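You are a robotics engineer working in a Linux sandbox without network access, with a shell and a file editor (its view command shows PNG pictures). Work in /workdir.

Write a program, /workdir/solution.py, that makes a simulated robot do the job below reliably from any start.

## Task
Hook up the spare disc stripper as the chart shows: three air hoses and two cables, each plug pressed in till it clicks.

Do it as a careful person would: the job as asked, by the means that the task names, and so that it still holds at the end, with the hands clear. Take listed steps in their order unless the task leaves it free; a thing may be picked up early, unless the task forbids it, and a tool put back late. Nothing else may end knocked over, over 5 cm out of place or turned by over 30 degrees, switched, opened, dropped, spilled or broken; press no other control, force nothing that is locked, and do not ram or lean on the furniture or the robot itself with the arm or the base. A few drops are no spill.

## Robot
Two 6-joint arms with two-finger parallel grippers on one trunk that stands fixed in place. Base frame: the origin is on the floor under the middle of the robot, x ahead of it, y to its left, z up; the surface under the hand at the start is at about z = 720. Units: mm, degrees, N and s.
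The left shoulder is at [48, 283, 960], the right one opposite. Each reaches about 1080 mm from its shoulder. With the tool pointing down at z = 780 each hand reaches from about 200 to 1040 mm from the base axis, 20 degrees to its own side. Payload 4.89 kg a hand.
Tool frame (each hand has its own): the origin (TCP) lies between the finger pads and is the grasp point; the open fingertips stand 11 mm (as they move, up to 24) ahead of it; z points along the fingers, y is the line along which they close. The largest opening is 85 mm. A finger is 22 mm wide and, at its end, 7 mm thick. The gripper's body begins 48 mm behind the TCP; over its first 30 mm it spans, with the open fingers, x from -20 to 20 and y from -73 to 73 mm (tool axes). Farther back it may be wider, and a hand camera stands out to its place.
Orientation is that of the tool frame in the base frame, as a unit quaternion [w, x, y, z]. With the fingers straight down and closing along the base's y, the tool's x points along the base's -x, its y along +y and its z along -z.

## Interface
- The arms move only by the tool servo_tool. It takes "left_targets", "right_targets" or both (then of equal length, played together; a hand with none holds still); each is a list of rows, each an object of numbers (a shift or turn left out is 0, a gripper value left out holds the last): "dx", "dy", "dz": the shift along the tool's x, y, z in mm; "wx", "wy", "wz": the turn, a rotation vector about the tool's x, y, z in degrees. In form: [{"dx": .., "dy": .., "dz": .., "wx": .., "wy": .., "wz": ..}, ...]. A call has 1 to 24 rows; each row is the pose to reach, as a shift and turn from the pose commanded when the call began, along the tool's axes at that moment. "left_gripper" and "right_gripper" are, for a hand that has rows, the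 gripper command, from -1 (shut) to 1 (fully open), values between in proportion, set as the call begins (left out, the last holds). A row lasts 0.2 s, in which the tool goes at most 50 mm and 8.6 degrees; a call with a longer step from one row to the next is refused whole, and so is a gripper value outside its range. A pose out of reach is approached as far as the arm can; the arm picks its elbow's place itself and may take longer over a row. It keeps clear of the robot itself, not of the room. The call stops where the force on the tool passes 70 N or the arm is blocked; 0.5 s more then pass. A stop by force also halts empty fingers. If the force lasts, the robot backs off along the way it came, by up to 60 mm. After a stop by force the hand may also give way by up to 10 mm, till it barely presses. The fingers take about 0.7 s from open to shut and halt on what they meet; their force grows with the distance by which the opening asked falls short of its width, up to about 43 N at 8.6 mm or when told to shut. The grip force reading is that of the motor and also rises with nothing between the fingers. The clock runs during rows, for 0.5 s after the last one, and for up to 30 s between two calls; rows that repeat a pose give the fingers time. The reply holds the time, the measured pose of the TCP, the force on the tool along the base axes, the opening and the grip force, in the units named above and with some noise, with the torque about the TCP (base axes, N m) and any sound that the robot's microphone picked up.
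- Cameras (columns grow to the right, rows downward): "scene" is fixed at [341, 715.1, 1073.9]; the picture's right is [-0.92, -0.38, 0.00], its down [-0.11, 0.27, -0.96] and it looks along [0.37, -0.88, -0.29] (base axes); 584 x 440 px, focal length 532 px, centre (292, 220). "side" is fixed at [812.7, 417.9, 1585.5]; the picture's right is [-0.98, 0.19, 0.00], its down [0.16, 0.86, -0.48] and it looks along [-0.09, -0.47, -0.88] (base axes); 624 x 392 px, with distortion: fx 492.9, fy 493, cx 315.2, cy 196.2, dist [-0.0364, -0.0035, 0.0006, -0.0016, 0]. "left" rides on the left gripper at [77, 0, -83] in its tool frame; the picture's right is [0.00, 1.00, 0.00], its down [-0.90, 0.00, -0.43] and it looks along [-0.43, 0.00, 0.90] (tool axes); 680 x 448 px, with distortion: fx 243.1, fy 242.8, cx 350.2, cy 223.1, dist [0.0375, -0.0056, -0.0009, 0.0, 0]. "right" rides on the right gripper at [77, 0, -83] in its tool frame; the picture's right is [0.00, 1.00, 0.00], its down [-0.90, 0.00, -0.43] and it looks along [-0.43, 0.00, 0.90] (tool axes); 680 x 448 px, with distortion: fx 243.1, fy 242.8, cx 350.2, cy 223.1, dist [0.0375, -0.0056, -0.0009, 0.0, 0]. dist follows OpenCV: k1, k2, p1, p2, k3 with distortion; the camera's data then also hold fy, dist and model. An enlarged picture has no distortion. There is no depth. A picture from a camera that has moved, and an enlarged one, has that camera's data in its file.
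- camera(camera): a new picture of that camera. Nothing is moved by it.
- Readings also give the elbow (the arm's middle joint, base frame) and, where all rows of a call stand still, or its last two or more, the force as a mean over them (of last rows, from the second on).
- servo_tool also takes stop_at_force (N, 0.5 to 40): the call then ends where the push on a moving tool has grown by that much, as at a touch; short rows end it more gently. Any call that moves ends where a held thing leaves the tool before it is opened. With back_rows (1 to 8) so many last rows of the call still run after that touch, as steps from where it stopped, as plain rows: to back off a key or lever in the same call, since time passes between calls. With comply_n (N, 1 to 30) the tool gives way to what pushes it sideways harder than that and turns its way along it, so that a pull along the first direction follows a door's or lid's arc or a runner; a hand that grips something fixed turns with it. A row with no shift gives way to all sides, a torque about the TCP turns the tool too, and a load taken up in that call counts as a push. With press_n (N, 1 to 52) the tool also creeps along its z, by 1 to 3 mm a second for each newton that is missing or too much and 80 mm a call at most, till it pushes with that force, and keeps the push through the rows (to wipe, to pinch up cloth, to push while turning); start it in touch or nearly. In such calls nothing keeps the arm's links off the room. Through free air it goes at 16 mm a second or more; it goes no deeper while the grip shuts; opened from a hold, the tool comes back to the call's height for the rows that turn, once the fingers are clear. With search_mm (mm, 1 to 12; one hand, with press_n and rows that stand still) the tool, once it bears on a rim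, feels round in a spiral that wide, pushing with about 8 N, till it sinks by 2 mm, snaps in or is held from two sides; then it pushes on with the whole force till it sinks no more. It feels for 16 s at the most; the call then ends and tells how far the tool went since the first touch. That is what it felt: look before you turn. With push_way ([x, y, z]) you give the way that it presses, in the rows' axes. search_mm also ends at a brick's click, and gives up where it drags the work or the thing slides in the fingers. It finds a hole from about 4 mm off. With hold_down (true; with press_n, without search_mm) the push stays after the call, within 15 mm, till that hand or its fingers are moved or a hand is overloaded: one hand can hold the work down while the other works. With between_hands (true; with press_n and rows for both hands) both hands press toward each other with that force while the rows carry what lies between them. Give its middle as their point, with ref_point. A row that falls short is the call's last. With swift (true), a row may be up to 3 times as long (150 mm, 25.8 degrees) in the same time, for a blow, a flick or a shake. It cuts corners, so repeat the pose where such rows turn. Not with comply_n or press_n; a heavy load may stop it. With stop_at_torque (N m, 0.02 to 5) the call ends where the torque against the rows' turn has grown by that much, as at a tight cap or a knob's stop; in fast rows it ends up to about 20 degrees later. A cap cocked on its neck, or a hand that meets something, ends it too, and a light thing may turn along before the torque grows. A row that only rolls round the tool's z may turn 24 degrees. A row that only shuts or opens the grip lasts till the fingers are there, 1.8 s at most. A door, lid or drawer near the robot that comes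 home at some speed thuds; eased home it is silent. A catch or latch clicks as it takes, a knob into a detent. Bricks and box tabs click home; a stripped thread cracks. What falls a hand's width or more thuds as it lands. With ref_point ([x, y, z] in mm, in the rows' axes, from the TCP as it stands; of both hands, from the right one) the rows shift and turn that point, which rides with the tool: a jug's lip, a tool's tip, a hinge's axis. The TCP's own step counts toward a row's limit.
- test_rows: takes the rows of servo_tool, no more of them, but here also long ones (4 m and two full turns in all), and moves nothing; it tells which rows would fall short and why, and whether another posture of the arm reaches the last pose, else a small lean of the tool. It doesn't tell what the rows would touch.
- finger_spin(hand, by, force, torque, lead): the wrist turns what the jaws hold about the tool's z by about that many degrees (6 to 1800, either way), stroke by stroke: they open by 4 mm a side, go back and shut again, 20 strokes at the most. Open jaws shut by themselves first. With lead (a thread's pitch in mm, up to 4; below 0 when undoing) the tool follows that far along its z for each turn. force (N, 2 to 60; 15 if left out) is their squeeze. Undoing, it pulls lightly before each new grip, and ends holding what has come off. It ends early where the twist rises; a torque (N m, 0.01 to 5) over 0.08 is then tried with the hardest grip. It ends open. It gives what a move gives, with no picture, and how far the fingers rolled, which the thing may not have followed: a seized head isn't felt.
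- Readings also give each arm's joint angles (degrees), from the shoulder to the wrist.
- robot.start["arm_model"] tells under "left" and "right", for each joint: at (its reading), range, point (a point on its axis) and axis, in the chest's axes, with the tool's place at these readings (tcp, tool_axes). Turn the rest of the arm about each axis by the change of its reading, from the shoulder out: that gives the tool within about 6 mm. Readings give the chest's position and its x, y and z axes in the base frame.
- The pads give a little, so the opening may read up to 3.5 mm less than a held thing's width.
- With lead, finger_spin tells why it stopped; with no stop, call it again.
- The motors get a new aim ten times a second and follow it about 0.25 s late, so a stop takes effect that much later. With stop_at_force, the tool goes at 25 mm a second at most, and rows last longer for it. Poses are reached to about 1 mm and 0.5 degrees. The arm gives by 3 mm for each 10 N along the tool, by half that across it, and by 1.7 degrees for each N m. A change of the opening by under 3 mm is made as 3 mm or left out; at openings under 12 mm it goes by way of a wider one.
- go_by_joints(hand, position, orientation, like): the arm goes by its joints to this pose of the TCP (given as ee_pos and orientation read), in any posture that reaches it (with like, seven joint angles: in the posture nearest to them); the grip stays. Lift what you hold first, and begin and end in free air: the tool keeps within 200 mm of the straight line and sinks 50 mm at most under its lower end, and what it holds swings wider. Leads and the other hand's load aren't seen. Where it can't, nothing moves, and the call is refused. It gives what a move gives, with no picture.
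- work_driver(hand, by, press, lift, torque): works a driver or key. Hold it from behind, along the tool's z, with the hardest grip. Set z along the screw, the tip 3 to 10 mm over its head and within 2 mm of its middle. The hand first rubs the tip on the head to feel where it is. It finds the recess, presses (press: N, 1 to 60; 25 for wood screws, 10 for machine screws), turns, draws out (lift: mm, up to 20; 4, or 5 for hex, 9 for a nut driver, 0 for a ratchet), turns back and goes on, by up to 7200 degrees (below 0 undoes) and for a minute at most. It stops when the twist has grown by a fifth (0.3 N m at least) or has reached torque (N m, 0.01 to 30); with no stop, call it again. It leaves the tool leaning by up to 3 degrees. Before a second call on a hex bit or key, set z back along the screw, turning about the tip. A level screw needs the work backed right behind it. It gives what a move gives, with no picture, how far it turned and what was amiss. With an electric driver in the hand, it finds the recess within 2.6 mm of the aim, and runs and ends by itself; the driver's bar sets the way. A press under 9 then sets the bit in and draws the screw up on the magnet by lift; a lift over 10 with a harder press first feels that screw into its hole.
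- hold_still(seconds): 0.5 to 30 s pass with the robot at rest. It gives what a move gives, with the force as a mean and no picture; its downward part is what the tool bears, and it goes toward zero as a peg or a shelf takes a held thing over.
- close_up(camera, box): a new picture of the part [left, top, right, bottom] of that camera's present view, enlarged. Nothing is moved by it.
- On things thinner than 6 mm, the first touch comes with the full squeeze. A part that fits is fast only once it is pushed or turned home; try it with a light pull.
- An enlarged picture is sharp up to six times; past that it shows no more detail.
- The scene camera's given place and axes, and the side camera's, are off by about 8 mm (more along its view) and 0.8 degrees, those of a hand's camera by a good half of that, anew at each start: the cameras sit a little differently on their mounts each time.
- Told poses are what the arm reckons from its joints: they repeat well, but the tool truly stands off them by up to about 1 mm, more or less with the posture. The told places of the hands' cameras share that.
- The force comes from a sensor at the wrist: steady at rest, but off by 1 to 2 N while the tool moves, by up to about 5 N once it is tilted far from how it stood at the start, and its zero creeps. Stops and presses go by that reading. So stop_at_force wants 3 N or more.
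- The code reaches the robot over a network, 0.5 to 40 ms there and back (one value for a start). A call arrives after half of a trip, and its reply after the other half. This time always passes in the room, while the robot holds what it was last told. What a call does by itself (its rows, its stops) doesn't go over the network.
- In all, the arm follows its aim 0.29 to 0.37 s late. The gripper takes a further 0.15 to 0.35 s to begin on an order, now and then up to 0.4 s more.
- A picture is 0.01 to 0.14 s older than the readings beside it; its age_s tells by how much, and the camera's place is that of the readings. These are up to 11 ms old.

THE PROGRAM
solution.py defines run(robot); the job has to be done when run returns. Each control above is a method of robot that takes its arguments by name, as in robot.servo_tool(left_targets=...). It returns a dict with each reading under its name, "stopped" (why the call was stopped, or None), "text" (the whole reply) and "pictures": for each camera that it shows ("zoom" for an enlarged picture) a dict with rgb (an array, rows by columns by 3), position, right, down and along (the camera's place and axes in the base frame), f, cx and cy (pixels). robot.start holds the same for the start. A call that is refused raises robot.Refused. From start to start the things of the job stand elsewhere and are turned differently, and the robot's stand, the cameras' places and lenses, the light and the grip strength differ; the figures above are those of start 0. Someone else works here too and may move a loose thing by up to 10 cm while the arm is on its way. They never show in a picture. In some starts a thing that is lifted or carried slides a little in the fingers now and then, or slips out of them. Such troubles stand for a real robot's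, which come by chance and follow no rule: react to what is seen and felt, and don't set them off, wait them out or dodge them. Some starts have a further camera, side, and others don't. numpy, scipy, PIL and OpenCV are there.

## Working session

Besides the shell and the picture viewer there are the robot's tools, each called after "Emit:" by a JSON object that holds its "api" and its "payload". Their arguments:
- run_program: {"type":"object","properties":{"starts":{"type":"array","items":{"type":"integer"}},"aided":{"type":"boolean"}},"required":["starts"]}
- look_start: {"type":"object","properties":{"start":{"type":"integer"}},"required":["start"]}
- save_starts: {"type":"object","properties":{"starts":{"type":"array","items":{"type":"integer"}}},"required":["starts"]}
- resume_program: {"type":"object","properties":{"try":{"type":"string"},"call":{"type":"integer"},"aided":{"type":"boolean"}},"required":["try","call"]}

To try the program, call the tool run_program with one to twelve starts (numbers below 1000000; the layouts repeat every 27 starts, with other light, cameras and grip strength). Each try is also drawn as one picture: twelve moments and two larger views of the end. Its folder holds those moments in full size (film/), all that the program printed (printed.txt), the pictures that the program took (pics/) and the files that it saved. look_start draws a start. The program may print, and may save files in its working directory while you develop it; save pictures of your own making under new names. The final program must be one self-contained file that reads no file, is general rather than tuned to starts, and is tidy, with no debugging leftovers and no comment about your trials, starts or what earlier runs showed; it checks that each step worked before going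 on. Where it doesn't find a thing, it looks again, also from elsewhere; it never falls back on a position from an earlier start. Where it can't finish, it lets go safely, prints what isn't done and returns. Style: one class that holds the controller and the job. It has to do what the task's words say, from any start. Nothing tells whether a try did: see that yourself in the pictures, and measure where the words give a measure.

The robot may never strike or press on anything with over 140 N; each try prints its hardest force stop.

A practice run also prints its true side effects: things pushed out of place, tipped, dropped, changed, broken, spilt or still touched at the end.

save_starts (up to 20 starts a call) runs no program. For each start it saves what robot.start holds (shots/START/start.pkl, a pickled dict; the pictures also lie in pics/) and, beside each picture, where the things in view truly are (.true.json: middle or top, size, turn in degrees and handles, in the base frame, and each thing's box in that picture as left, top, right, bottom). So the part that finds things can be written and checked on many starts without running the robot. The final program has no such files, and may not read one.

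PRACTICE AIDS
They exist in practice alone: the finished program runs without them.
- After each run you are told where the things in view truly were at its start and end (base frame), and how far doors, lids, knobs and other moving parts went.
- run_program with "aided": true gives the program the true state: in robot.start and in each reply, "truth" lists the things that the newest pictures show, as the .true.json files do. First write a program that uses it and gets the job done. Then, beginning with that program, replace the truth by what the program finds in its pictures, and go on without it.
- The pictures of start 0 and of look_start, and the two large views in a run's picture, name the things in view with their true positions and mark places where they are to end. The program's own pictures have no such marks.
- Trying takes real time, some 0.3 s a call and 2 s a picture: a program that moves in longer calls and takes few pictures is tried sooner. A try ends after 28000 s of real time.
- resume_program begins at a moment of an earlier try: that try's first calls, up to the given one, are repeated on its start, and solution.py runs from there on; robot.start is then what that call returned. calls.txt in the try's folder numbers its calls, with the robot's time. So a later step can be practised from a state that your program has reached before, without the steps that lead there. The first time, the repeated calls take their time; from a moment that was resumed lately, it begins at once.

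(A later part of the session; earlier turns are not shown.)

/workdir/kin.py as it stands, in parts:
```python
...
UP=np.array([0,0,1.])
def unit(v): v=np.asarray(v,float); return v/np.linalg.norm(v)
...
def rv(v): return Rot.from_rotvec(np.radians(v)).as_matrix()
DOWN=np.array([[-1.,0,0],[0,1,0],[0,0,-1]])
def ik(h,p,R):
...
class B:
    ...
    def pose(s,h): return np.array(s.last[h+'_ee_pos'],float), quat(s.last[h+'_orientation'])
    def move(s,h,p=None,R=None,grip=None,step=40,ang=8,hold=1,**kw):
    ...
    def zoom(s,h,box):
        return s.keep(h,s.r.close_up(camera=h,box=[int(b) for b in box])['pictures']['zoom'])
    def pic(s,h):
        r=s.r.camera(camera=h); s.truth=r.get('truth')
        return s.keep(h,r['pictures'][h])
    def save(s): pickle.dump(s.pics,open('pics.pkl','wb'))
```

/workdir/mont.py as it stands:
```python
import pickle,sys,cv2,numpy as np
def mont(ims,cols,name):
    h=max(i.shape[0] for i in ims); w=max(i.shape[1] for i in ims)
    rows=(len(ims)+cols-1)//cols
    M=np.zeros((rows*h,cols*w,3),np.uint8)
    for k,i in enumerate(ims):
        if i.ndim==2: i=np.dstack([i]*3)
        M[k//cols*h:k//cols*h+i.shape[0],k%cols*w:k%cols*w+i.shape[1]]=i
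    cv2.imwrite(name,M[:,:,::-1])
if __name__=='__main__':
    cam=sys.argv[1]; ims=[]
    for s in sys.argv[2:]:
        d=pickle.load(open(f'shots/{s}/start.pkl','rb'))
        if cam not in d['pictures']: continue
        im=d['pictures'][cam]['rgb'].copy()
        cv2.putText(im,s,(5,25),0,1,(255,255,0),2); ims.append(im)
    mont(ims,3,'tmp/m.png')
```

View /workdir/tmp/m.png

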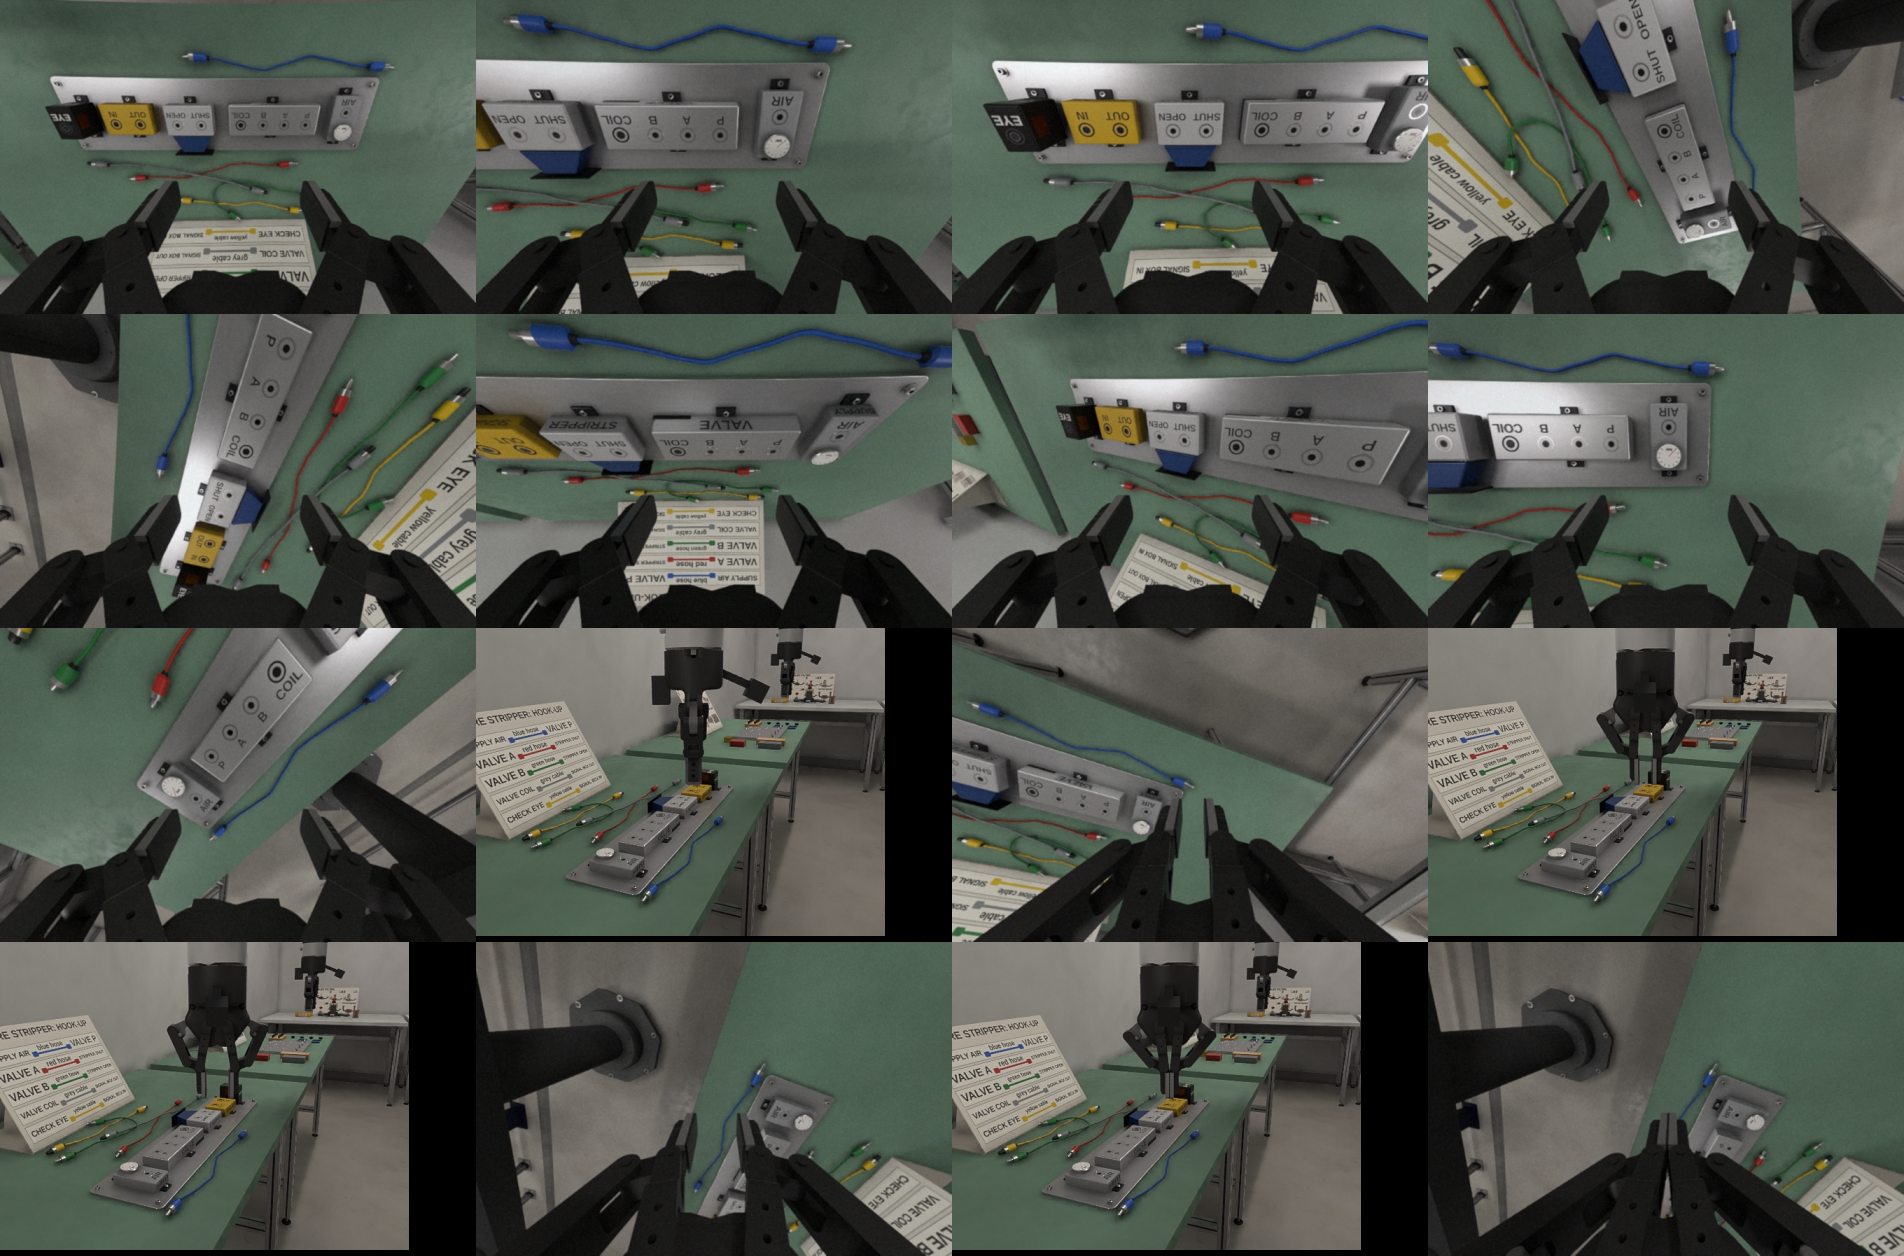

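```bash
cd /workdir; cat > vis0.py <<'E'
from kin import *
from scipy.optimize import least_squares
def camera(p,corr=np.zeros(6)):
    A=np.array([p['right'],p['down'],p['along']],float).T
    u,_,vt=np.linalg.svd(A); A=u@vt
    d=list(p.get('dist',[0]*5))
    return dict(c=np.array(p['position'],float)+A@corr[:3],A=A@rv(corr[3:6]),f=p['f'],fy=p.get('fy',p['f']),cx=p['cx'],cy=p['cy'],d=d,rgb=p.get('rgb'))
def proj(c,X):
    q=(np.asarray(X,float)-c['c'])@c['A']; z=np.maximum(q[...,2],1e-3)
    x=q[...,0]/z; y=q[...,1]/z; r=np.minimum(x*x+y*y,4); k1,k2,p1,p2,k3=c['d']
    g=1+r*(k1+r*(k2+r*k3))
    xd=x*g+2*p1*x*y+p2*(r+2*x*x); yd=y*g+p1*(r+2*y*y)+2*p2*x*y
    return np.stack([c['cx']-.5+c['f']*xd,c['cy']-.5+c['fy']*yd],-1)
def ray(c,uv):
    K=np.array([[c['f'],0,c['cx']-.5],[0,c['fy'],c['cy']-.5],[0,0,1]])
    n=cv2.undistortPoints(np.array(uv,float).reshape(-1,1,2),K,np.array(c['d'],float)).reshape(-1,2)
    d=np.c_[n,np.ones(len(n))]@c['A'].T
    return (d/np.linalg.norm(d,axis=1)[:,None]).reshape(np.shape(uv)[:-1]+(3,))
def onz(c,uv,z):
    d=ray(c,uv); return c['c']+d*((z-c['c'][2])/d[...,2])[...,None]
def ortho(c,centre,half,res,e1=(1,0,0),e2=(0,1,0)):
    a=np.arange(-half[0],half[0]+res/2,res); b=np.arange(-half[1],half[1]+res/2,res)
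    X=np.array(centre)+a[:,None,None]*np.array(e1)+b[None,:,None]*np.array(e2)
    uv=proj(c,X).astype(np.float32)
    return cv2.remap(c['rgb'],uv[...,0],uv[...,1],cv2.INTER_LINEAR)
def tri(cs,uvs):
    M=np.zeros((3,3)); v=np.zeros(3)
    for c,uv in zip(cs,uvs):
        d=ray(c,uv); P=np.eye(3)-np.outer(d,d); M+=P; v+=P@c['c']
    return np.linalg.solve(M,v)
E
cat > ba0.py <<'E'
from vis0 import *
from mont import mont
P=pickle.load(open('runs/004_start0/pics.pkl','rb'))[:18]
C=[camera(p) for p in P]
def m(k,x,y): return C[k],((x-476*(k%4))/.7,(y-314*(k//4))/.7)
init={'AIR':[m(1,779,117),m(7,1668,427),m(8,195,798)],'P':[m(1,720,135),m(7,1612,443),m(8,211,756)],'A':[m(1,687,135),m(7,1579,443),m(8,230,732)],'B':[m(1,654,135),m(7,1545,443),m(8,251,705)],'COIL':[m(1,621,135),m(7,1510,444),m(8,276,672)],
'SHUT':[m(2,1206,131),m(6,1184,440),m(3,1641,71)],'OPEN':[m(2,1173,131),m(6,1158,436),m(3,1623,26)],'OUT':[m(2,1120,130),m(6,1126,431),m(4,209,544)],'IN':[m(2,1086,130),m(6,1107,428),m(4,204,558)],'EYE':[m(2,1015,137),m(0,63,129),m(6,1067,428)]}
S={k:tri(*zip(*v)) for k,v in init.items()}
names=list(S)
def templ(cable,res=.25):
    a=np.arange(-12,12+res/2,res); r=np.hypot(*np.meshgrid(a,a))
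    t=1-1.0*(r<(4.6 if cable else 3.6))-(1.0 if cable else .25)*((r>7.8)&(r<10))
    return cv2.GaussianBlur(t.astype(np.float32),(0,0),.6/res)
corr={'left':np.zeros(6),'right':np.zeros(6)}
for it in range(3):
    obs=[]
    for i,p in enumerate(P):
        c=camera(p,corr[p['hand']])
        for j,n in enumerate(names):
            w=9 if it==0 else 4
            o=ortho(c,S[n],(12+w,12+w),.25).astype(np.float32).mean(2)
            T=templ(n in('COIL','OUT','IN','EYE'))
            if n=='EYE':
                a=np.arange(-12,12.1,.25); r=np.hypot(*np.meshgrid(a,a)); T=cv2.GaussianBlur((1.*((r>7.8)&(r<10))+1.*((r>4.6)&(r<5.4))).astype(np.float32),(0,0),2)
            r=cv2.matchTemplate(o,T,cv2.TM_CCOEFF_NORMED)
            a,b=np.unravel_index(r.argmax(),r.shape)
            if r.max()>(.7 if n!='EYE' else .6): obs.append((i,j,proj(c,S[n]+[a*.25-w,b*.25-w,0])))
    def res(x):
        cr={'left':x[:6],'right':x[6:12]}; X=x[12:].reshape(-1,3)
        cs=[camera(p,cr[p['hand']]) for p in P]
        return np.r_[np.concatenate([proj(cs[i],X[j])-uv for i,j,uv in obs]),(x-x0)*1e-3]
    x0=np.r_[corr['left'],corr['right'],np.ravel([S[n] for n in names])]
    s=least_squares(res,x0,loss='soft_l1',f_scale=.5)
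    corr={'left':s.x[:6],'right':s.x[6:12]}; S=dict(zip(names,s.x[12:].reshape(-1,3)))
    print(len(obs),np.sqrt(np.mean(s.fun[:2*len(obs)]**2)),np.median(abs(s.fun[:2*len(obs)])),np.round(s.x[:12],2))
for j,n in enumerate(names): print(n,np.round(S[n],2),sum(o[1]==j for o in obs))
f=s.fun[:2*len(obs)].reshape(-1,2)
for i in range(18): 
    k=[o[0]==i for o in obs]; print(i,sum(k),np.round(f[k].mean(0),2),np.round(f[k].std(0),2))
pickle.dump((corr,S),open('tmp/ba0.pkl','wb'))
p=P[0]; tp,tR=p['tool']; c=camera(p); print(tR.T@(c['c']-tp), tR.T@c['A'])
E
python3 ba0.py
```

```text
121 0.3853396812909861 0.22270069664136827 [  2.98   2.87  -1.64  -0.46   0.14   0.02   4.42  -2.29 -11.55  -0.18
  -0.41  -0.24]
130 0.33884154415574147 0.22571446255687988 [  2.91   2.66  -1.41  -0.48   0.16   0.02   4.47  -2.11 -11.39  -0.12
  -0.42  -0.23]
130 0.34733986200603595 0.21875611743146806 [  2.85   2.78  -1.5   -0.46   0.17   0.02   4.45  -2.06 -11.38  -0.11
  -0.41  -0.22]
AIR [675.62 199.52 748.51] 8
P [697.55 123.52 754.49] 16
A [697.6   81.56 754.29] 17
B [697.56  39.66 754.45] 18
COIL [697.59  -4.32 754.19] 18
SHUT [697.71 -82.31 756.16] 17
OPEN [ 697.76 -128.44  756.2 ] 15
OUT [ 697.72 -202.29  752.26] 11
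IN [ 697.7  -248.52  752.04] 9
EYE [ 697.97 -313.26  785.37] 1
0 9 [0.07 0.09] [0.09 0.08]
1 7 [-0.15 -0.14] [0.1  0.12]
2 8 [-0.14  0.3 ] [0.29 0.19]
3 6 [-0.24  0.34] [0.08 0.32]
4 8 [ 0.09 -0.54] [0.11 0.1 ]
5 8 [ 0.18 -0.53] [0.18 0.12]
6 8 [0.54 0.31] [0.2  0.05]
7 6 [-0.04 -0.05] [0.09 0.02]
8 5 [-0.47  0.22] [0.2 0.1]
9 9 [-0.18 -0.18] [0.07 0.06]
10 8 [-0.15 -0.3 ] [0.22 0.1 ]
11 8 [-0.22  0.1 ] [0.18 0.11]
12 8 [0.04 0.41] [0.06 0.22]
13 6 [ 0.19 -0.59] [0.09 0.25]
14 9 [-0.21  0.5 ] [0.15 0.14]
15 6 [ 0.16 -0.01] [0.17 0.03]
16 8 [ 0.23 -0.31] [0.3  0.16]
17 3 [0.9  0.61] [0.18 0.25]
[ 7.72004788e+01  7.87990424e-02 -8.34004788e+01] [[ 2.81494629e-04 -9.02824185e-01 -4.30009780e-01]
 [ 9.99998592e-01 -4.57289062e-04  1.61472108e-03]
 [-1.65444801e-03 -4.30009629e-01  9.02822785e-01]]
```

```bash
cd /workdir; cat > exp1.py <<'E'
SOCK={'AIR':[675.6,199.5,748.3],'P':[697.6,123.5,754.3],'A':[697.6,81.6,754.3],'B':[697.6,39.6,754.3],'COIL':[697.6,-4.3,754.3],'SHUT':[697.7,-82.3,756.2],'OPEN':[697.7,-128.4,756.2],'OUT':[697.7,-202.3,752.2],'IN':[697.7,-248.4,752.2],'EYE':[697.8,-313.5,785.5]}
def frame(axis,side,al):
    # axis: toward tip; side: unit vector perpendicular to axis toward the wrist; al>0: camera on tip side
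    a=np.radians(abs(al)); z=axis*np.cos(a)-side*np.sin(a)
    x=(axis*np.sin(a)+side*np.cos(a))*np.sign(al)
    return np.array([x,np.cross(z,x),z]).T
def pick(b,h,centre,axis,al):
    R=frame(axis,UP,al); a=np.radians(abs(al))
    g=np.array(centre)-axis*9
    depth=6.5
    corner=np.array([-11*np.sign(al),0,24.])
    at=R.T@axis; ut=R.T@UP
    s0=-depth/np.tan(a); s1=min(depth*np.tan(a),s0+22/np.sin(a))
    gt=corner+ut*depth+at*(s0+s1)/2
    p=g-R@gt
    print('gt',gt,ik(h,p,R))
    b.move(h,p+[0,0,120],R,grip=34)
    b.move(h,p+[0,0,25],R)
    b.pic(h)
    b.move(h,p,R,step=5,stop_at_force=8)
    b.move(h,None,grip=0,hold=4)
    b.move(h,p+[0,0,60],R,step=15)
    b.pic(h); b.zoom(h,[350-70,270-46,350+70,270+46])
    return gt+at*31
def insert(b,h,tip,name,al,az=180):
    s=np.array(SOCK[name]); side=np.array([np.cos(np.radians(az)),np.sin(np.radians(az)),0])
    R=frame(-UP,side,al); p=s-R@tip
    print('ins',ik(h,p,R))
    p0,R0=b.pose(h)
    b.move(h,[p0[0],p0[1],880],R0)
    b.move(h,p+[0,0,100],R,step=25,ang=6)
    b.pic('scene'); b.pic('side')
    b.move(h,p+[0,0,8],R,step=15)
    b.move(h,p+[0,0,4],R,step=15)
    b.pic(h); b.zoom(h,[350-70,270-46,350+70,270+46])
    b.move(h,p+[0,0,-22],R,step=2,stop_at_force=25)
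    b.zoom(h,[350-70,270-46,350+70,270+46])
    b.move(h,None,grip=30,hold=3)
    b.move(h,p-R[:,2]*60,R,step=15)
    b.move(h,p-R[:,2]*60+side*100+[0,0,120],R)
    b.pic('scene'); b.pic('side')
    for t in b.truth:
        if 'blue' in t['name']: print(t)
E
cat kin.py exp1.py > solution.py; cat >> solution.py <<'E'
def run(robot):
    b=B(robot)
    b.move('right',[500,-550,1000],DOWN)
    tip=pick(b,'left',[598,253,728],unit([1.4,26,0]),45)
    insert(b,'left',tip,'AIR',45)
    b.save()
E
```

```text
(no output)
```

Emit:
{"api": "run_program", "payload": {"starts": [0], "aided": true}}

```text
start 0: the program ran to its end; ended at 30 s after 24 calls; force stops 0; side effects: none; picture: runs/005_start0/film.png
truly, at the start (base frame, mm): blue hose middle [590.0, 83.0, 723.0]; blue hose plug middle [598.0, 253.0, 728.0], turned -3.0 degrees; blue hose plug middle [580.0, -87.0, 728.0], turned 177.0 degrees; red hose middle [821.0, -77.0, 723.0]; red hose plug middle [800.0, 107.0, 728.0], turned 5.0 degrees; red hose plug middle [839.0, -260.0, 728.0], turned -175.0 degrees; green hose middle [881.0, 7.0, 727.0]; green hose plug middle [896.0, 172.0, 728.0], turned 164.0 degrees; green hose plug middle [968.0, -23.0, 728.0], turned 137.0 degrees; grey cable middle [827.0, -146.0, 728.0]; grey cable plug middle [880.0, 42.0, 728.0], turned 163.0 degrees; grey cable plug middle [800.0, -339.0, 728.0], turned -6.0 degrees; yellow cable middle [927.0, -6.0, 723.0]; yellow cable plug middle [944.0, 148.0, 728.0], turned 176.0 degrees; yellow cable plug middle [909.0, -160.0, 728.0], turned -166.0 degrees
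truly, at the end (base frame, mm): blue hose middle [681.0, 116.0, 753.0]; blue hose plug middle [689.0, 239.0, 737.0], turned -78.0 degrees; blue hose plug middle [579.0, -7.0, 729.0], turned 159.0 degrees; red hose middle [821.0, -77.0, 723.0]; red hose plug middle [800.0, 107.0, 728.0], turned 5.0 degrees; red hose plug middle [839.0, -260.0, 728.0], turned -175.0 degrees; green hose middle [881.0, 7.0, 727.0]; green hose plug middle [896.0, 172.0, 728.0], turned 164.0 degrees; green hose plug middle [968.0, -23.0, 728.0], turned 137.0 degrees; grey cable middle [827.0, -146.0, 728.0]; grey cable plug middle [880.0, 42.0, 728.0], turned 163.0 degrees; grey cable plug middle [800.0, -339.0, 728.0], turned -6.0 degrees; yellow cable middle [927.0, -6.0, 723.0]; yellow cable plug middle [944.0, 148.0, 728.0], turned 176.0 degrees; yellow cable plug middle [909.0, -160.0, 728.0], turned -166.0 degrees
3, 866.4] F [0.2, 0.1, -0.2] op 34.0 0.0 None 5.4 1.31 []
move left [597.  234.8 771.2] -> [596.3, 234.5, 771.2] F [0.2, 0.1, -0.1] op 34.0 0.0 None 6.8 0.95 []
move left [597.  234.8 746.2] -> [598.1, 234.6, 750.3] F [0.0, -0.1, 0.8] op 34.0 0.1 stopped in row 6 (left hand): the force on the tool changed by as much as was asked; the commanded pose now lies on the row's line, as far along as the tool got 8.7 0.8 ["stopped in row 6 (left hand): the force on the tool changed by as much as was asked; the commanded pose now lies on the row's line, as far along as the tool got"]
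move left [598.1 234.6 750.3] -> [598.1, 234.5, 750.6] F [0.4, -0.2, 1.5] op 15.6 42.7 None 10.8 1.3 []
move left [597.  234.8 806.2] -> [597.0, 235.4, 805.7] F [0.2, -0.3, -0.3] op 15.6 42.4 None 12.4 1.82 []
ins [ 11.13931026  43.32477727 122.22570978 210.00565472  97.85170682
   7.92648893]
move left [597.  235.4 880. ] -> [596.7, 235.3, 880.2] F [0.1, -0.7, -0.4] op 15.6 43.1 None 13.6 1.32 []
move left [657.4 199.5 888.5] -> [657.2, 199.2, 888.9] F [1.8, -1.8, -2.1] op 15.6 43.0 None 18.6 5.08 []
move left [657.4 199.5 796.5] -> [657.2, 199.6, 796.0] F [1.6, -1.9, -1.6] op 15.6 42.8 None 20.8 2.28 []
move left [657.4 199.5 792.5] -> [657.4, 199.5, 792.4] F [1.8, -1.7, -2.0] op 15.6 42.1 None 21.8 0.86 []
move left [657.4 199.5 766.5] -> [657.0, 199.5, 787.1] F [2.0, -1.6, -1.2] op 15.6 42.3 stopped in row 10 (left hand): the force on the tool changed by as much as was asked; the commanded pose now lies on the row's line, as far along as the tool got 24.4 2.6 ["stopped in row 10 (left hand): the force on the tool changed by as much as was asked; the commanded pose now lies on the row's line, as far along as the tool got"]
move left [657.  199.5 787.1] -> [656.9, 199.6, 787.1] F [2.1, -1.6, -1.9] op 29.9 0.0 None 26.1 1.6 []
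move left [614.9 199.5 830.9] -> [614.9, 199.9, 829.9] F [1.9, -1.8, -2.1] op 29.9 0.1 None 27.9 0.78 []
move left [514.9 199.5 950.9] -> [515.3, 200.4, 951.2] F [2.1, -1.6, -1.9] op 29.9 0.0 None 29.5 0.63 []
{'name': 'blue hose', 'centre': [681.0, 116.0, 753.0], 'corners': [[598.0, 10.0, 733.0], [731.0, 224.0, 755.0], [713.0, 235.0, 746.0], [598.0, 10.0, 733.0]], 'top_z': 760.0}
{'name': 'blue hose plug', 'centre': [689.0, 239.0, 737.0], 'size': [16.0, 16.0, 44.0], 'yaw': -78.0, 'tilt': 68, 'foot_top_z': [718.0, 755.0]}
{'name': 'blue hose plug', 'centre': [579.0, -7.0, 729.0], 'size': [16.0, 16.0, 44.0], 'yaw': 159.0, 'tilt': 80, 'foot_top_z': [715.0, 743.0]}
```

```bash
cd /workdir; cat > sp.py <<'E'
import pickle,cv2,sys,glob
from mont import mont
P=pickle.load(open(glob.glob(f'runs/{sys.argv[1]}_*/pics.pkl')[0],'rb'))
sc=float(sys.argv[2]); idx=[int(a) for a in sys.argv[4:]] or range(len(P))
ims=[]
for i in idx:
    im=cv2.resize(P[i]['rgb'],None,fx=sc,fy=sc,interpolation=cv2.INTER_AREA); cv2.putText(im,str(i),(3,14),0,.5,(255,255,0),1); ims.append(im)
mont(ims,int(sys.argv[3]),'tmp/m.png')
E
python3 sp.py 005 .6 4
```

```text
(no output)
```

View /workdir/tmp/m.png

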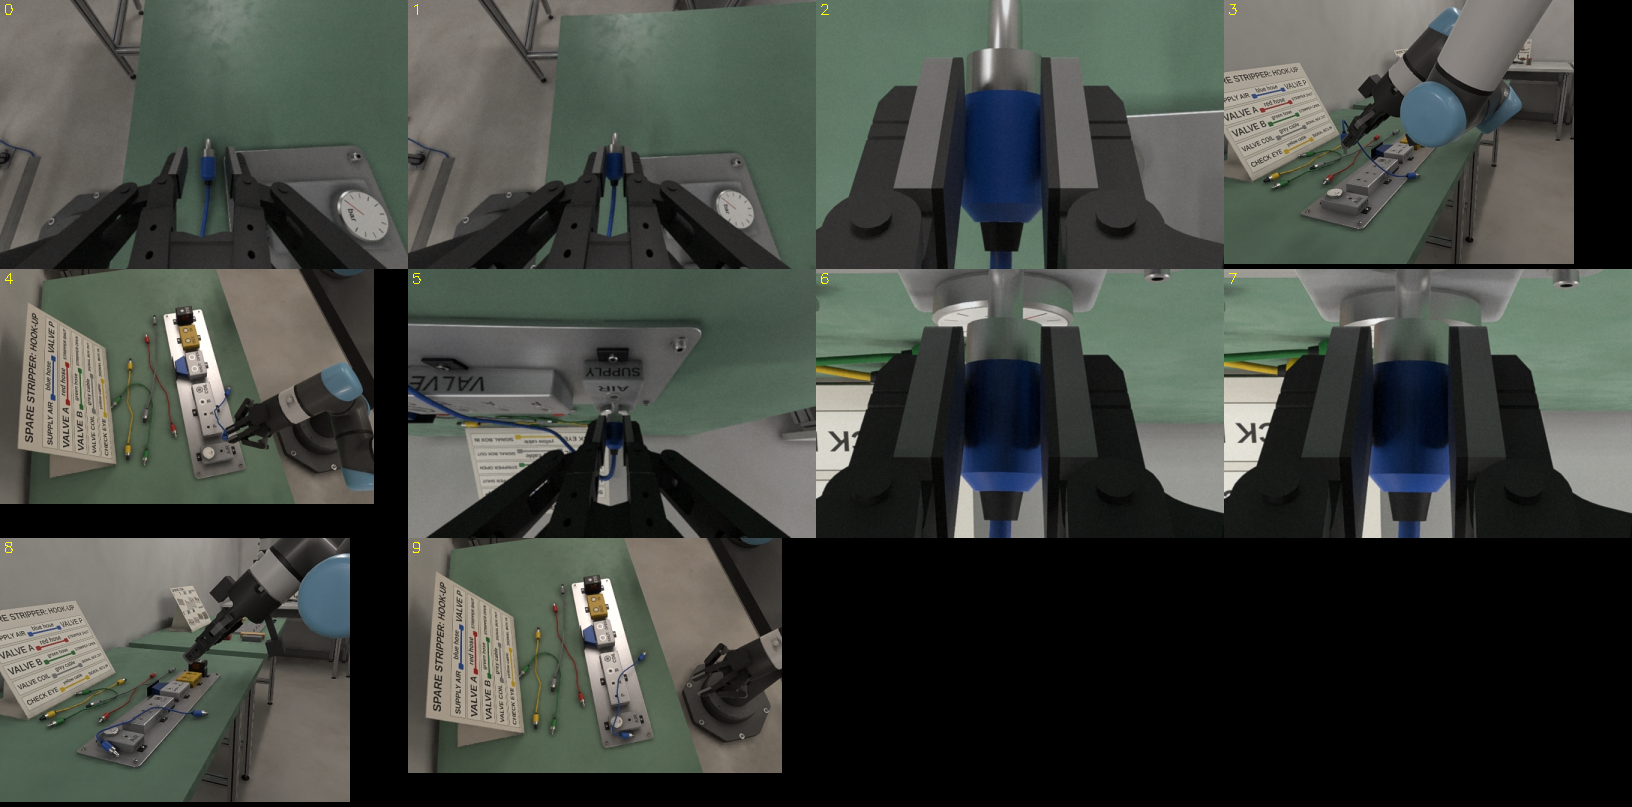

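```bash
cd /workdir; python3 - <<'E'
s=open('exp1.py').read()
s=s.replace("""    b.move(h,None,grip=0,hold=4)
""","""    b.move(h,None,grip=0,hold=4)
    p1,R1=b.pose(h); gt=R1.T@(g-p1); gt[1]=0; print('gt',gt)
""").replace("[350-70,270-46,350+70,270+46]","[350-76,260-50,350+76,260+50]").replace("if 'blue' in t['name']","if col in t['name']").replace("al,az=180","al,col,az=180")
s+='''
def free(b,col):
    T=[t for t in b.truth if col in t['name']]
    pl=min([t for t in T if 'plug' in t['name']],key=lambda t:abs(t.get('tilt',0)-90))
    c=np.array(pl['centre']); y=np.radians(pl['yaw']); ax=np.array([-np.sin(y),np.cos(y),0])
    k=np.array(T[0]['corners']); e=k[np.argmin(np.linalg.norm(k-c,axis=1))]
    if ax@(c-e)<0: ax=-ax
    print('free',c,ax)
    return c,ax
'''
open('exp1.py','w').write(s)
E
cat kin.py exp1.py > solution.py; cat >> solution.py <<'E'
def run(robot):
  b=B(robot)
  try:
    b.move('right',[500,-550,1000],DOWN)
    tip=pick(b,'left',[598,253,728],unit([1.4,26,0]),45)
    insert(b,'left',tip,'AIR',45,'blue')
    tip=pick(b,'left',*free(b,'blue'),45)
    insert(b,'left',tip,'P',45,'blue')
    tip=pick(b,'left',[800,107,728],unit([-2.3,26,0]),45)
    insert(b,'left',tip,'A',45,'red')
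    b.move('left',[500,550,1000],DOWN)
    tip=pick(b,'right',*free(b,'red'),45)
    insert(b,'right',tip,'SHUT',45,'red')
  finally:
    b.save()
E
```

```text
(no output)
```

Emit:
{"api": "run_program", "payload": {"starts": [0], "aided": true}}

```text
start 0: the program ran to its end; ended at 122 s after 94 calls; force stops 0; side effects: none; picture: runs/006_start0/film.png
truly, at the start (base frame, mm): blue hose middle [590.0, 83.0, 723.0]; blue hose plug middle [598.0, 253.0, 728.0], turned -3.0 degrees; blue hose plug middle [580.0, -87.0, 728.0], turned 177.0 degrees; red hose middle [821.0, -77.0, 723.0]; red hose plug middle [800.0, 107.0, 728.0], turned 5.0 degrees; red hose plug middle [839.0, -260.0, 728.0], turned -175.0 degrees; green hose middle [881.0, 7.0, 727.0]; green hose plug middle [896.0, 172.0, 728.0], turned 164.0 degrees; green hose plug middle [968.0, -23.0, 728.0], turned 137.0 degrees; grey cable middle [827.0, -146.0, 728.0]; grey cable plug middle [880.0, 42.0, 728.0], turned 163.0 degrees; grey cable plug middle [800.0, -339.0, 728.0], turned -6.0 degrees; yellow cable middle [927.0, -6.0, 723.0]; yellow cable plug middle [944.0, 148.0, 728.0], turned 176.0 degrees; yellow cable plug middle [909.0, -160.0, 728.0], turned -166.0 degrees
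truly, at the end (base frame, mm): blue hose middle [722.0, 143.0, 792.0]; blue hose plug middle [676.0, 200.0, 757.0], turned 1.0 degrees; blue hose plug middle [698.0, 124.0, 763.0], turned 149.0 degrees; red hose middle [739.0, -5.0, 772.0]; red hose plug middle [698.0, 82.0, 763.0], turned 15.0 degrees; red hose plug middle [698.0, -82.0, 765.0], turned 167.0 degrees; green hose middle [839.0, 106.0, 727.0]; green hose plug middle [774.0, 276.0, 728.0], turned -161.0 degrees; green hose plug middle [962.0, 8.0, 728.0], turned 84.0 degrees; grey cable middle [761.0, -53.0, 750.0]; grey cable plug middle [851.0, 100.0, 729.0], turned 130.0 degrees; grey cable plug middle [772.0, -236.0, 730.0], turned 15.0 degrees; yellow cable middle [926.0, -5.0, 723.0]; yellow cable plug middle [945.0, 149.0, 728.0], turned -14.0 degrees; yellow cable plug middle [908.0, -160.0, 728.0], turned -17.0 degrees
ot_top_z': [741.0, 785.0]}
{'name': 'red hose plug', 'centre': [857.0, -188.0, 728.0], 'size': [16.0, 16.0, 44.0], 'yaw': -152.0, 'tilt': 90, 'foot_top_z': [719.0, 737.0]}
move left [ 500  550 1000] -> [499.2, 549.9, 999.2] F [0.0, -0.6, -0.4] op 29.9 0.0 None 92.0 2.05 []
free [ 857. -188.  728.] [ 0.46947156 -0.88294759  0.        ]
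gt [-6.40380592e+00  3.51127955e-32  1.94038059e+01] [  19.920577     65.57468402   60.76530029  134.34025594  134.43407899
 -101.35147903]
move right [ 848.5 -171.9  866.2] -> [848.1, -172.1, 866.8] F [-0.2, -1.6, -1.2] op 34.5 0.1 None 96.1 2.51 []
move right [ 848.5 -171.9  771.2] -> [848.8, -171.8, 771.4] F [-0.5, -1.8, -1.3] op 34.5 0.1 None 97.5 1.06 []
move right [ 848.5 -171.9  746.2] -> [849.2, -172.2, 746.2] F [0.1, -1.2, -0.7] op 34.5 0.1 None 99.5 1.28 []
move right [ 849.2 -172.2  746.2] -> [849.1, -172.0, 746.3] F [0.0, -1.8, -0.6] op 15.2 42.4 None 101.5 2.06 []
gt [-6.55161062  0.         19.23427255]
move right [ 848.5 -171.9  806.2] -> [847.7, -171.8, 806.2] F [0.0, -1.2, -1.0] op 15.2 42.6 None 103.0 3.33 []
ins [ 23.17576295  46.04874126 108.98134764 197.62247456 106.15781758
  16.84171222]
move right [ 847.7 -171.8  880. ] -> [847.6, -171.3, 880.0] F [-0.2, -0.6, -1.4] op 15.2 43.0 None 104.2 3.17 []
move right [679.5 -82.3 896.2] -> [679.3, -83.3, 895.5] F [-0.6, -1.1, -1.4] op 15.2 42.7 None 109.6 10.57 []
move right [679.5 -82.3 804.2] -> [679.3, -82.5, 804.3] F [-1.2, -0.5, -0.8] op 15.2 42.7 None 111.8 5.04 []
move right [679.5 -82.3 800.2] -> [679.8, -82.4, 800.2] F [-0.8, -0.8, -0.8] op 15.2 43.0 None 112.8 1.14 []
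move right [679.5 -82.3 774.2] -> [678.9, -82.3, 780.6] F [-2.2, -2.2, 12.6] op 15.2 43.0 None 116.4 4.15 ['heard: snap']
move right [678.9 -82.3 780.6] -> [678.9, -82.3, 780.6] F [-0.8, -0.9, -0.9] op 29.9 0.1 None 118.8 1.54 []
move right [637.  -82.3 838.6] -> [638.4, -82.3, 832.4] F [-1.0, -0.7, -1.2] op 29.9 0.1 None 120.5 0.78 []
move right [537.  -82.3 958.6] -> [536.9, -81.7, 958.7] F [-1.1, -0.4, -0.7] op 29.9 0.1 None 122.3 0.76 []
{'name': 'red hose', 'centre': [739.0, -5.0, 772.0], 'corners': [[698.0, -82.0, 791.0], [756.0, -57.0, 771.0], [720.0, 67.0, 797.0], [698.0, 82.0, 789.0]], 'top_z': 811.0}
{'name': 'red hose plug', 'centre': [698.0, 82.0, 763.0], 'size': [16.0, 16.0, 44.0], 'yaw': 15.0, 'tilt': 0, 'foot_top_z': [741.0, 785.0]}
{'name': 'red hose plug', 'centre': [698.0, -82.0, 765.0], 'size': [16.0, 16.0, 44.0], 'yaw': 167.0, 'tilt': 1, 'foot_top_z': [743.0, 787.0]}
```

```bash
cd /workdir; grep -v '\[\]$' runs/006*/printed.txt | cut -c1-330; python3 sp.py 006 .8 4 3 5 7 8 13 15 17 18 23 27 28 29 33 37 38 39
```

```text
gt [-6.40380592e+00 -4.44249867e-34  1.94038059e+01] [ 21.85163258  44.19222552  99.70703148 126.06311036 132.0287572
 -64.33123175]
move left [597.  234.8 746.2] -> [598.1, 234.6, 750.3] F [0.0, -0.1, 0.8] op 34.0 0.1 stopped in row 6 (left hand): the force on the tool changed by as much as was asked; the commanded pose now lies on the row's line, as far along as the tool got 8.7 1.12 ["stopped in row 6 (left hand): the force on the tool changed by as much a
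gt [-9.33077162  0.         22.65789947]
ins [ 11.24525899  43.1276298  122.8732557  210.44557332  97.9259012
   8.00284438]
move left [653.  199.5 766.7] -> [652.7, 198.8, 774.4] F [0.8, -1.1, 14.6] op 15.6 43.3 None 25.2 4.16 ['heard: snap']
{'name': 'blue hose', 'centre': [645.0, 87.0, 757.0], 'corners': [[580.0, -37.0, 728.0], [679.0, 196.0, 801.0], [676.0, 200.0, 783.0], [580.0, -37.0, 728.0]], 'top_z': 803.0}
{'name': 'blue hose plug', 'centre': [676.0, 200.0, 757.0], 'size': [16.0, 16.0, 44.0], 'yaw': 1.0, 'tilt': 1, 'foot_top_z': [735.0, 779.0]}
{'name': 'blue hose plug', 'centre': [568.0, -60.0, 728.0], 'size': [16.0, 16.0, 44.0], 'yaw': 154.0, 'tilt': 90, 'foot_top_z': [717.0, 739.0]}
free [568. -60. 728.] [-0.43837115 -0.89879405  0.        ]
gt [-6.40380592e+00  8.96893394e-33  1.94038059e+01] [ 16.08290085  47.9533306   94.37943344 132.56096867  45.84984371
  76.11189289]
gt [-7.2942161   0.         19.41152701]
ins [ 19.06868378  45.09622882 113.00531434 201.48564803 103.35670407
  13.7352133 ]
move left [678.7 123.5 771.9] -> [679.1, 122.9, 781.5] F [3.1, -1.8, 17.9] op 15.6 42.7 None 53.8 5.15 ['heard: snap']
{'name': 'blue hose', 'centre': [722.0, 143.0, 792.0], 'corners': [[760.0, 119.0, 817.0], [771.0, 124.0, 797.0], [676.0, 200.0, 783.0], [676.0, 200.0, 783.0]], 'top_z': 827.0}
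{'name': 'blue hose plug', 'centre': [676.0, 200.0, 757.0], 'size': [16.0, 16.0, 44.0], 'yaw': 1.0, 'tilt': 0, 'foot_top_z': [735.0, 779.0]}
{'name': 'blue hose plug', 'centre': [698.0, 124.0, 763.0], 'size': [16.0, 16.0, 44.0], 'yaw': 149.0, 'tilt': 0, 'foot_top_z': [741.0, 785.0]}
gt [-6.40380592e+00 -4.51028104e-17  1.94038059e+01] [ 25.05070638  81.90081569  16.55947818  71.82187627 127.71376964
 -50.64860857]
gt [-5.98455126  0.         20.62544654]
ins [ 23.27169292  46.10286419 108.99649574 197.67123752 106.22272826
  16.91526319]
move left [678.8  81.6 773.7] -> [678.5, 80.9, 781.9] F [1.2, -2.7, 13.6] op 15.2 42.8 None 83.0 6.76 ['heard: snap']
{'name': 'red hose', 'centre': [775.0, -29.0, 754.0], 'corners': [[844.0, -166.0, 728.0], [844.0, -166.0, 728.0], [698.0, 82.0, 794.0], [698.0, 82.0, 789.0]], 'top_z': 808.0}
{'name': 'red hose plug', 'centre': [698.0, 82.0, 763.0], 'size': [16.0, 16.0, 44.0], 'yaw': 15.0, 'tilt': 0, 'foot_top_z': [741.0, 785.0]}
{'name': 'red hose plug', 'centre': [857.0, -188.0, 728.0], 'size': [16.0, 16.0, 44.0], 'yaw': -152.0, 'tilt': 90, 'foot_top_z': [719.0, 737.0]}
free [ 857. -188.  728.] [ 0.46947156 -0.88294759  0.        ]
gt [-6.40380592e+00  3.51127955e-32  1.94038059e+01] [  19.920577     65.57468402   60.76530029  134.34025594  134.43407899
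 -101.35147903]
gt [-6.55161062  0.         19.23427255]
ins [ 23.17576295  46.04874126 108.98134764 197.62247456 106.15781758
  16.84171222]
move right [679.5 -82.3 774.2] -> [678.9, -82.3, 780.6] F [-2.2, -2.2, 12.6] op 15.2 43.0 None 116.4 4.15 ['heard: snap']
{'name': 'red hose', 'centre': [739.0, -5.0, 772.0], 'corners': [[698.0, -82.0, 791.0], [756.0, -57.0, 771.0], [720.0, 67.0, 797.0], [698.0, 82.0, 789.0]], 'top_z': 811.0}
{'name': 'red hose plug', 'centre': [698.0, 82.0, 763.0], 'size': [16.0, 16.0, 44.0], 'yaw': 15.0, 'tilt': 0, 'foot_top_z': [741.0, 785.0]}
{'name': 'red hose plug', 'centre': [698.0, -82.0, 765.0], 'size': [16.0, 16.0, 44.0], 'yaw': 167.0, 'tilt': 1, 'foot_top_z': [743.0, 787.0]}
```

View /workdir/tmp/m.png

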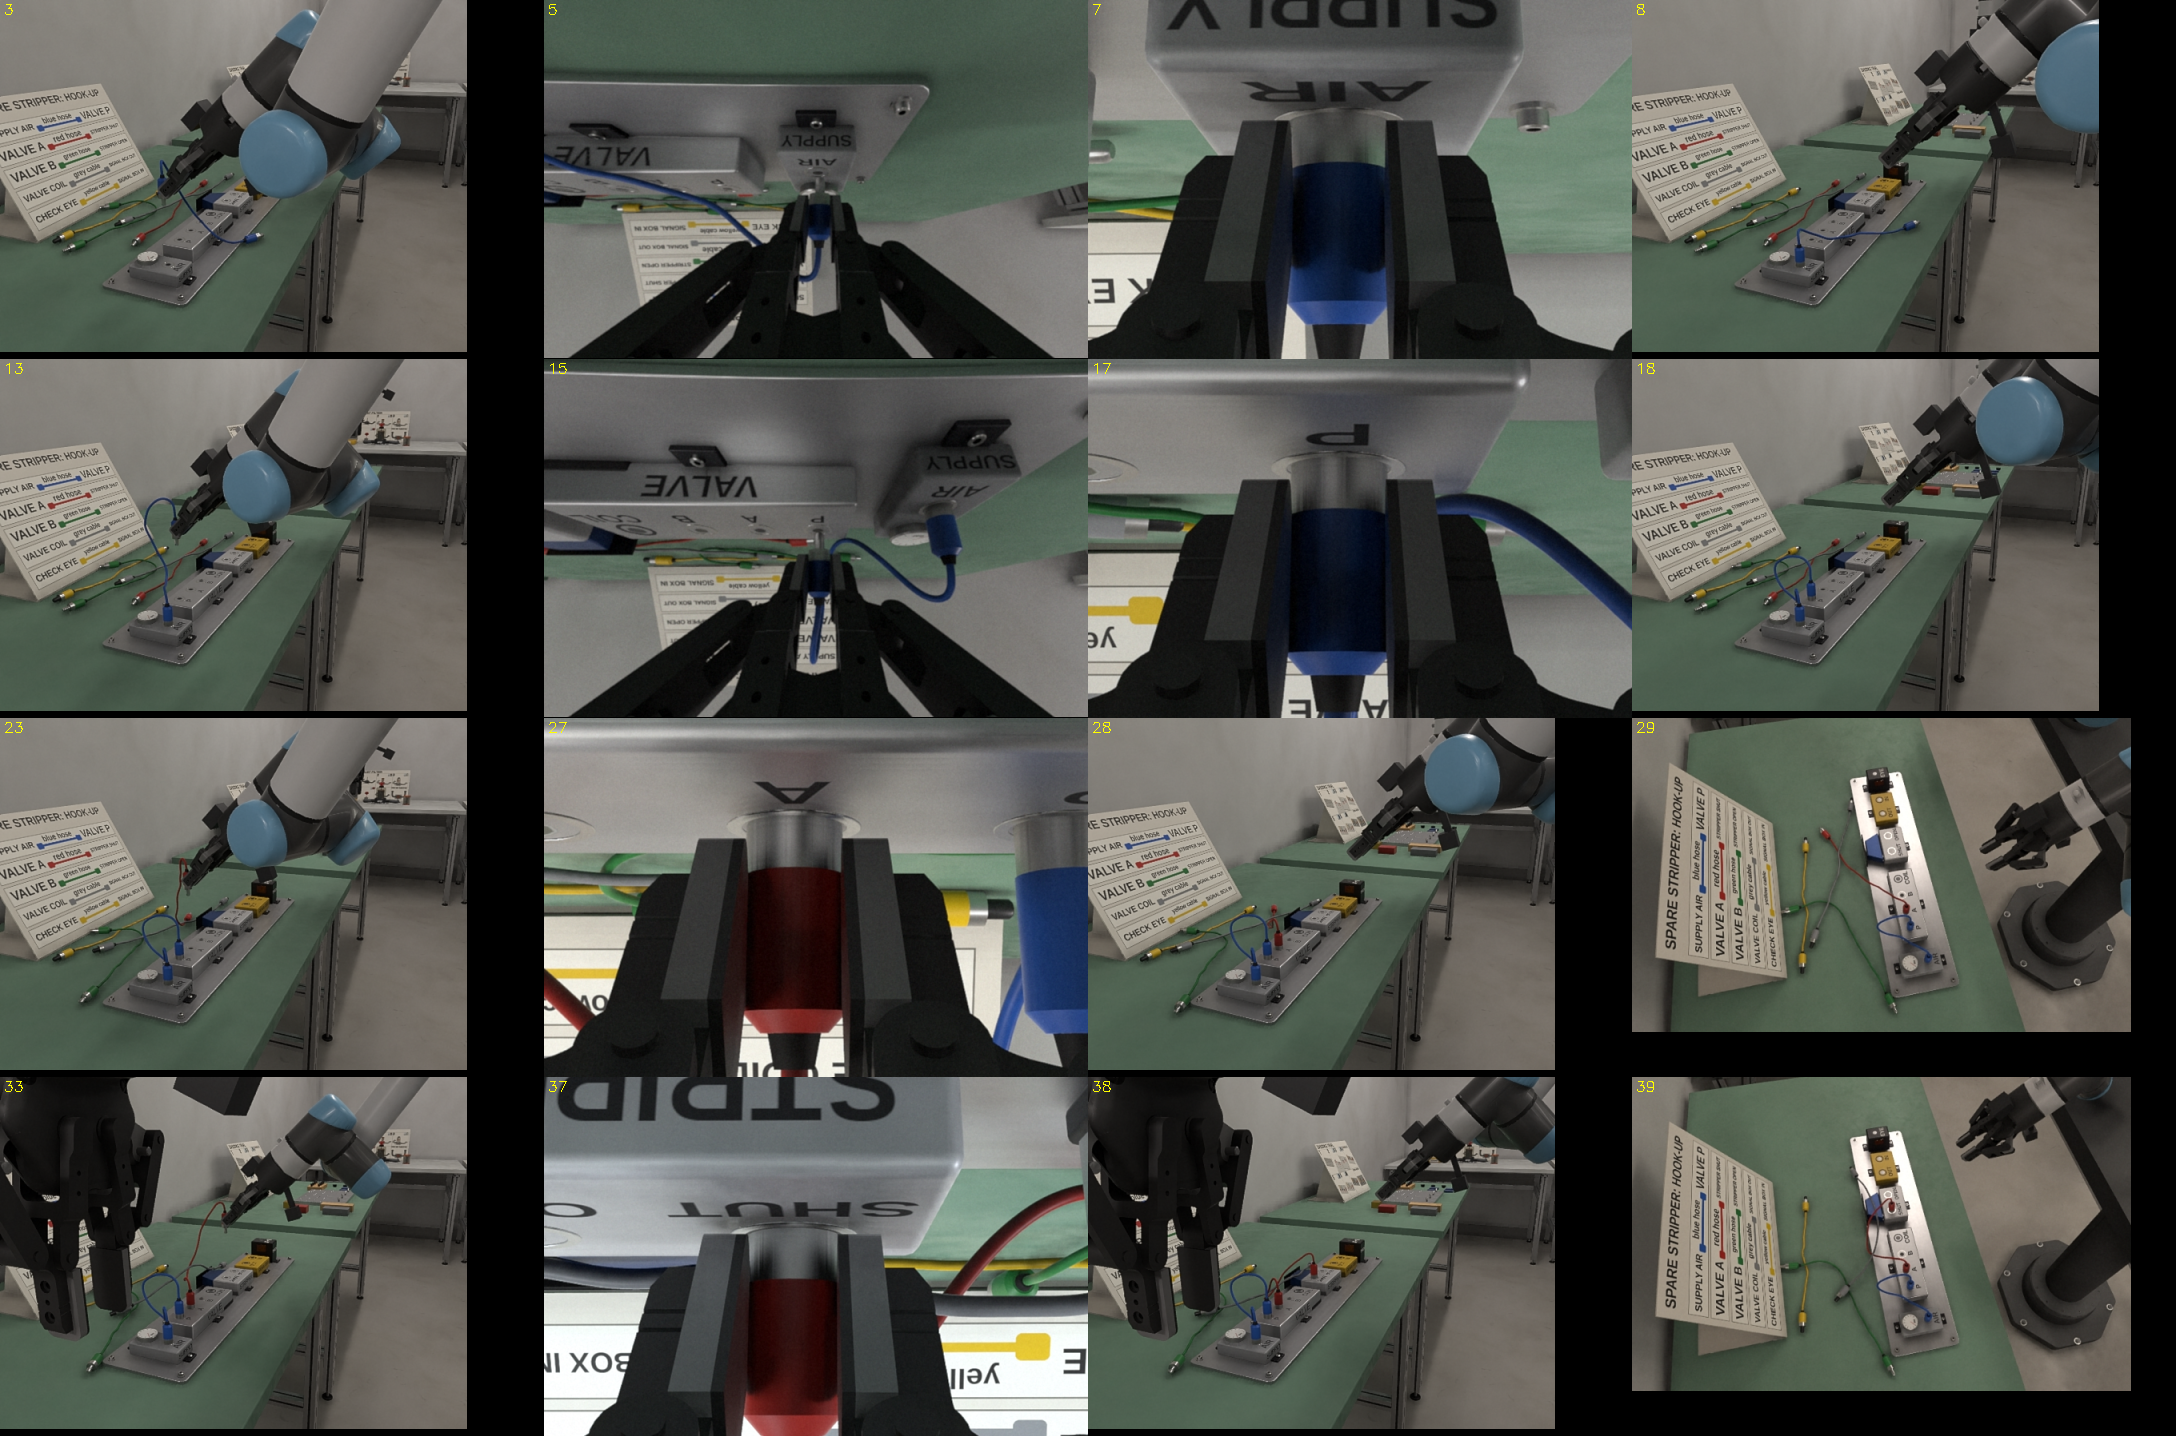

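```bash
cd /workdir; cat > geo.py <<'E'
from vis0 import *
from mont import mont
P=pickle.load(open('runs/004_start0/pics.pkl','rb'))[:18]
corr,S=pickle.load(open('tmp/ba0.pkl','rb'))
C=[camera(p,corr[p['hand']]) for p in P]
O=np.array([697.65,-0.35,720])
def grid(c,z,x0,x1,y0,y1,res=.4):
    im=ortho(c,O+[(x0+x1)/2,(y0+y1)/2,z],((x1-x0)/2,(y1-y0)/2),res).copy()
    im=(255*(im/255.)**.7).astype(np.uint8)
    for x in range(-200,400,20):
        if x0<=x<=x1:
            r=int((x-x0)/res); cv2.putText(im,str(x),(0,r+4),0,.35,(255,0,255),1)
            for y in range(-600,600,20):
                if y0<=y<=y1: cv2.circle(im,(int((y-y0)/res),r),1,(255,0,255),-1)
    for y in range(-600,600,20):
        if y0<=y<=y1: cv2.putText(im,str(y),(int((y-y0)/res)-12,10),0,.35,(255,0,255),1)
    return im
mont([grid(C[0],4,-100,100,-390,270),grid(C[2],34,-100,100,-390,270),grid(C[16],66,-60,100,-390,270)],1,'tmp/m.png')
E
python3 geo.py
```

```text
(no output)
```

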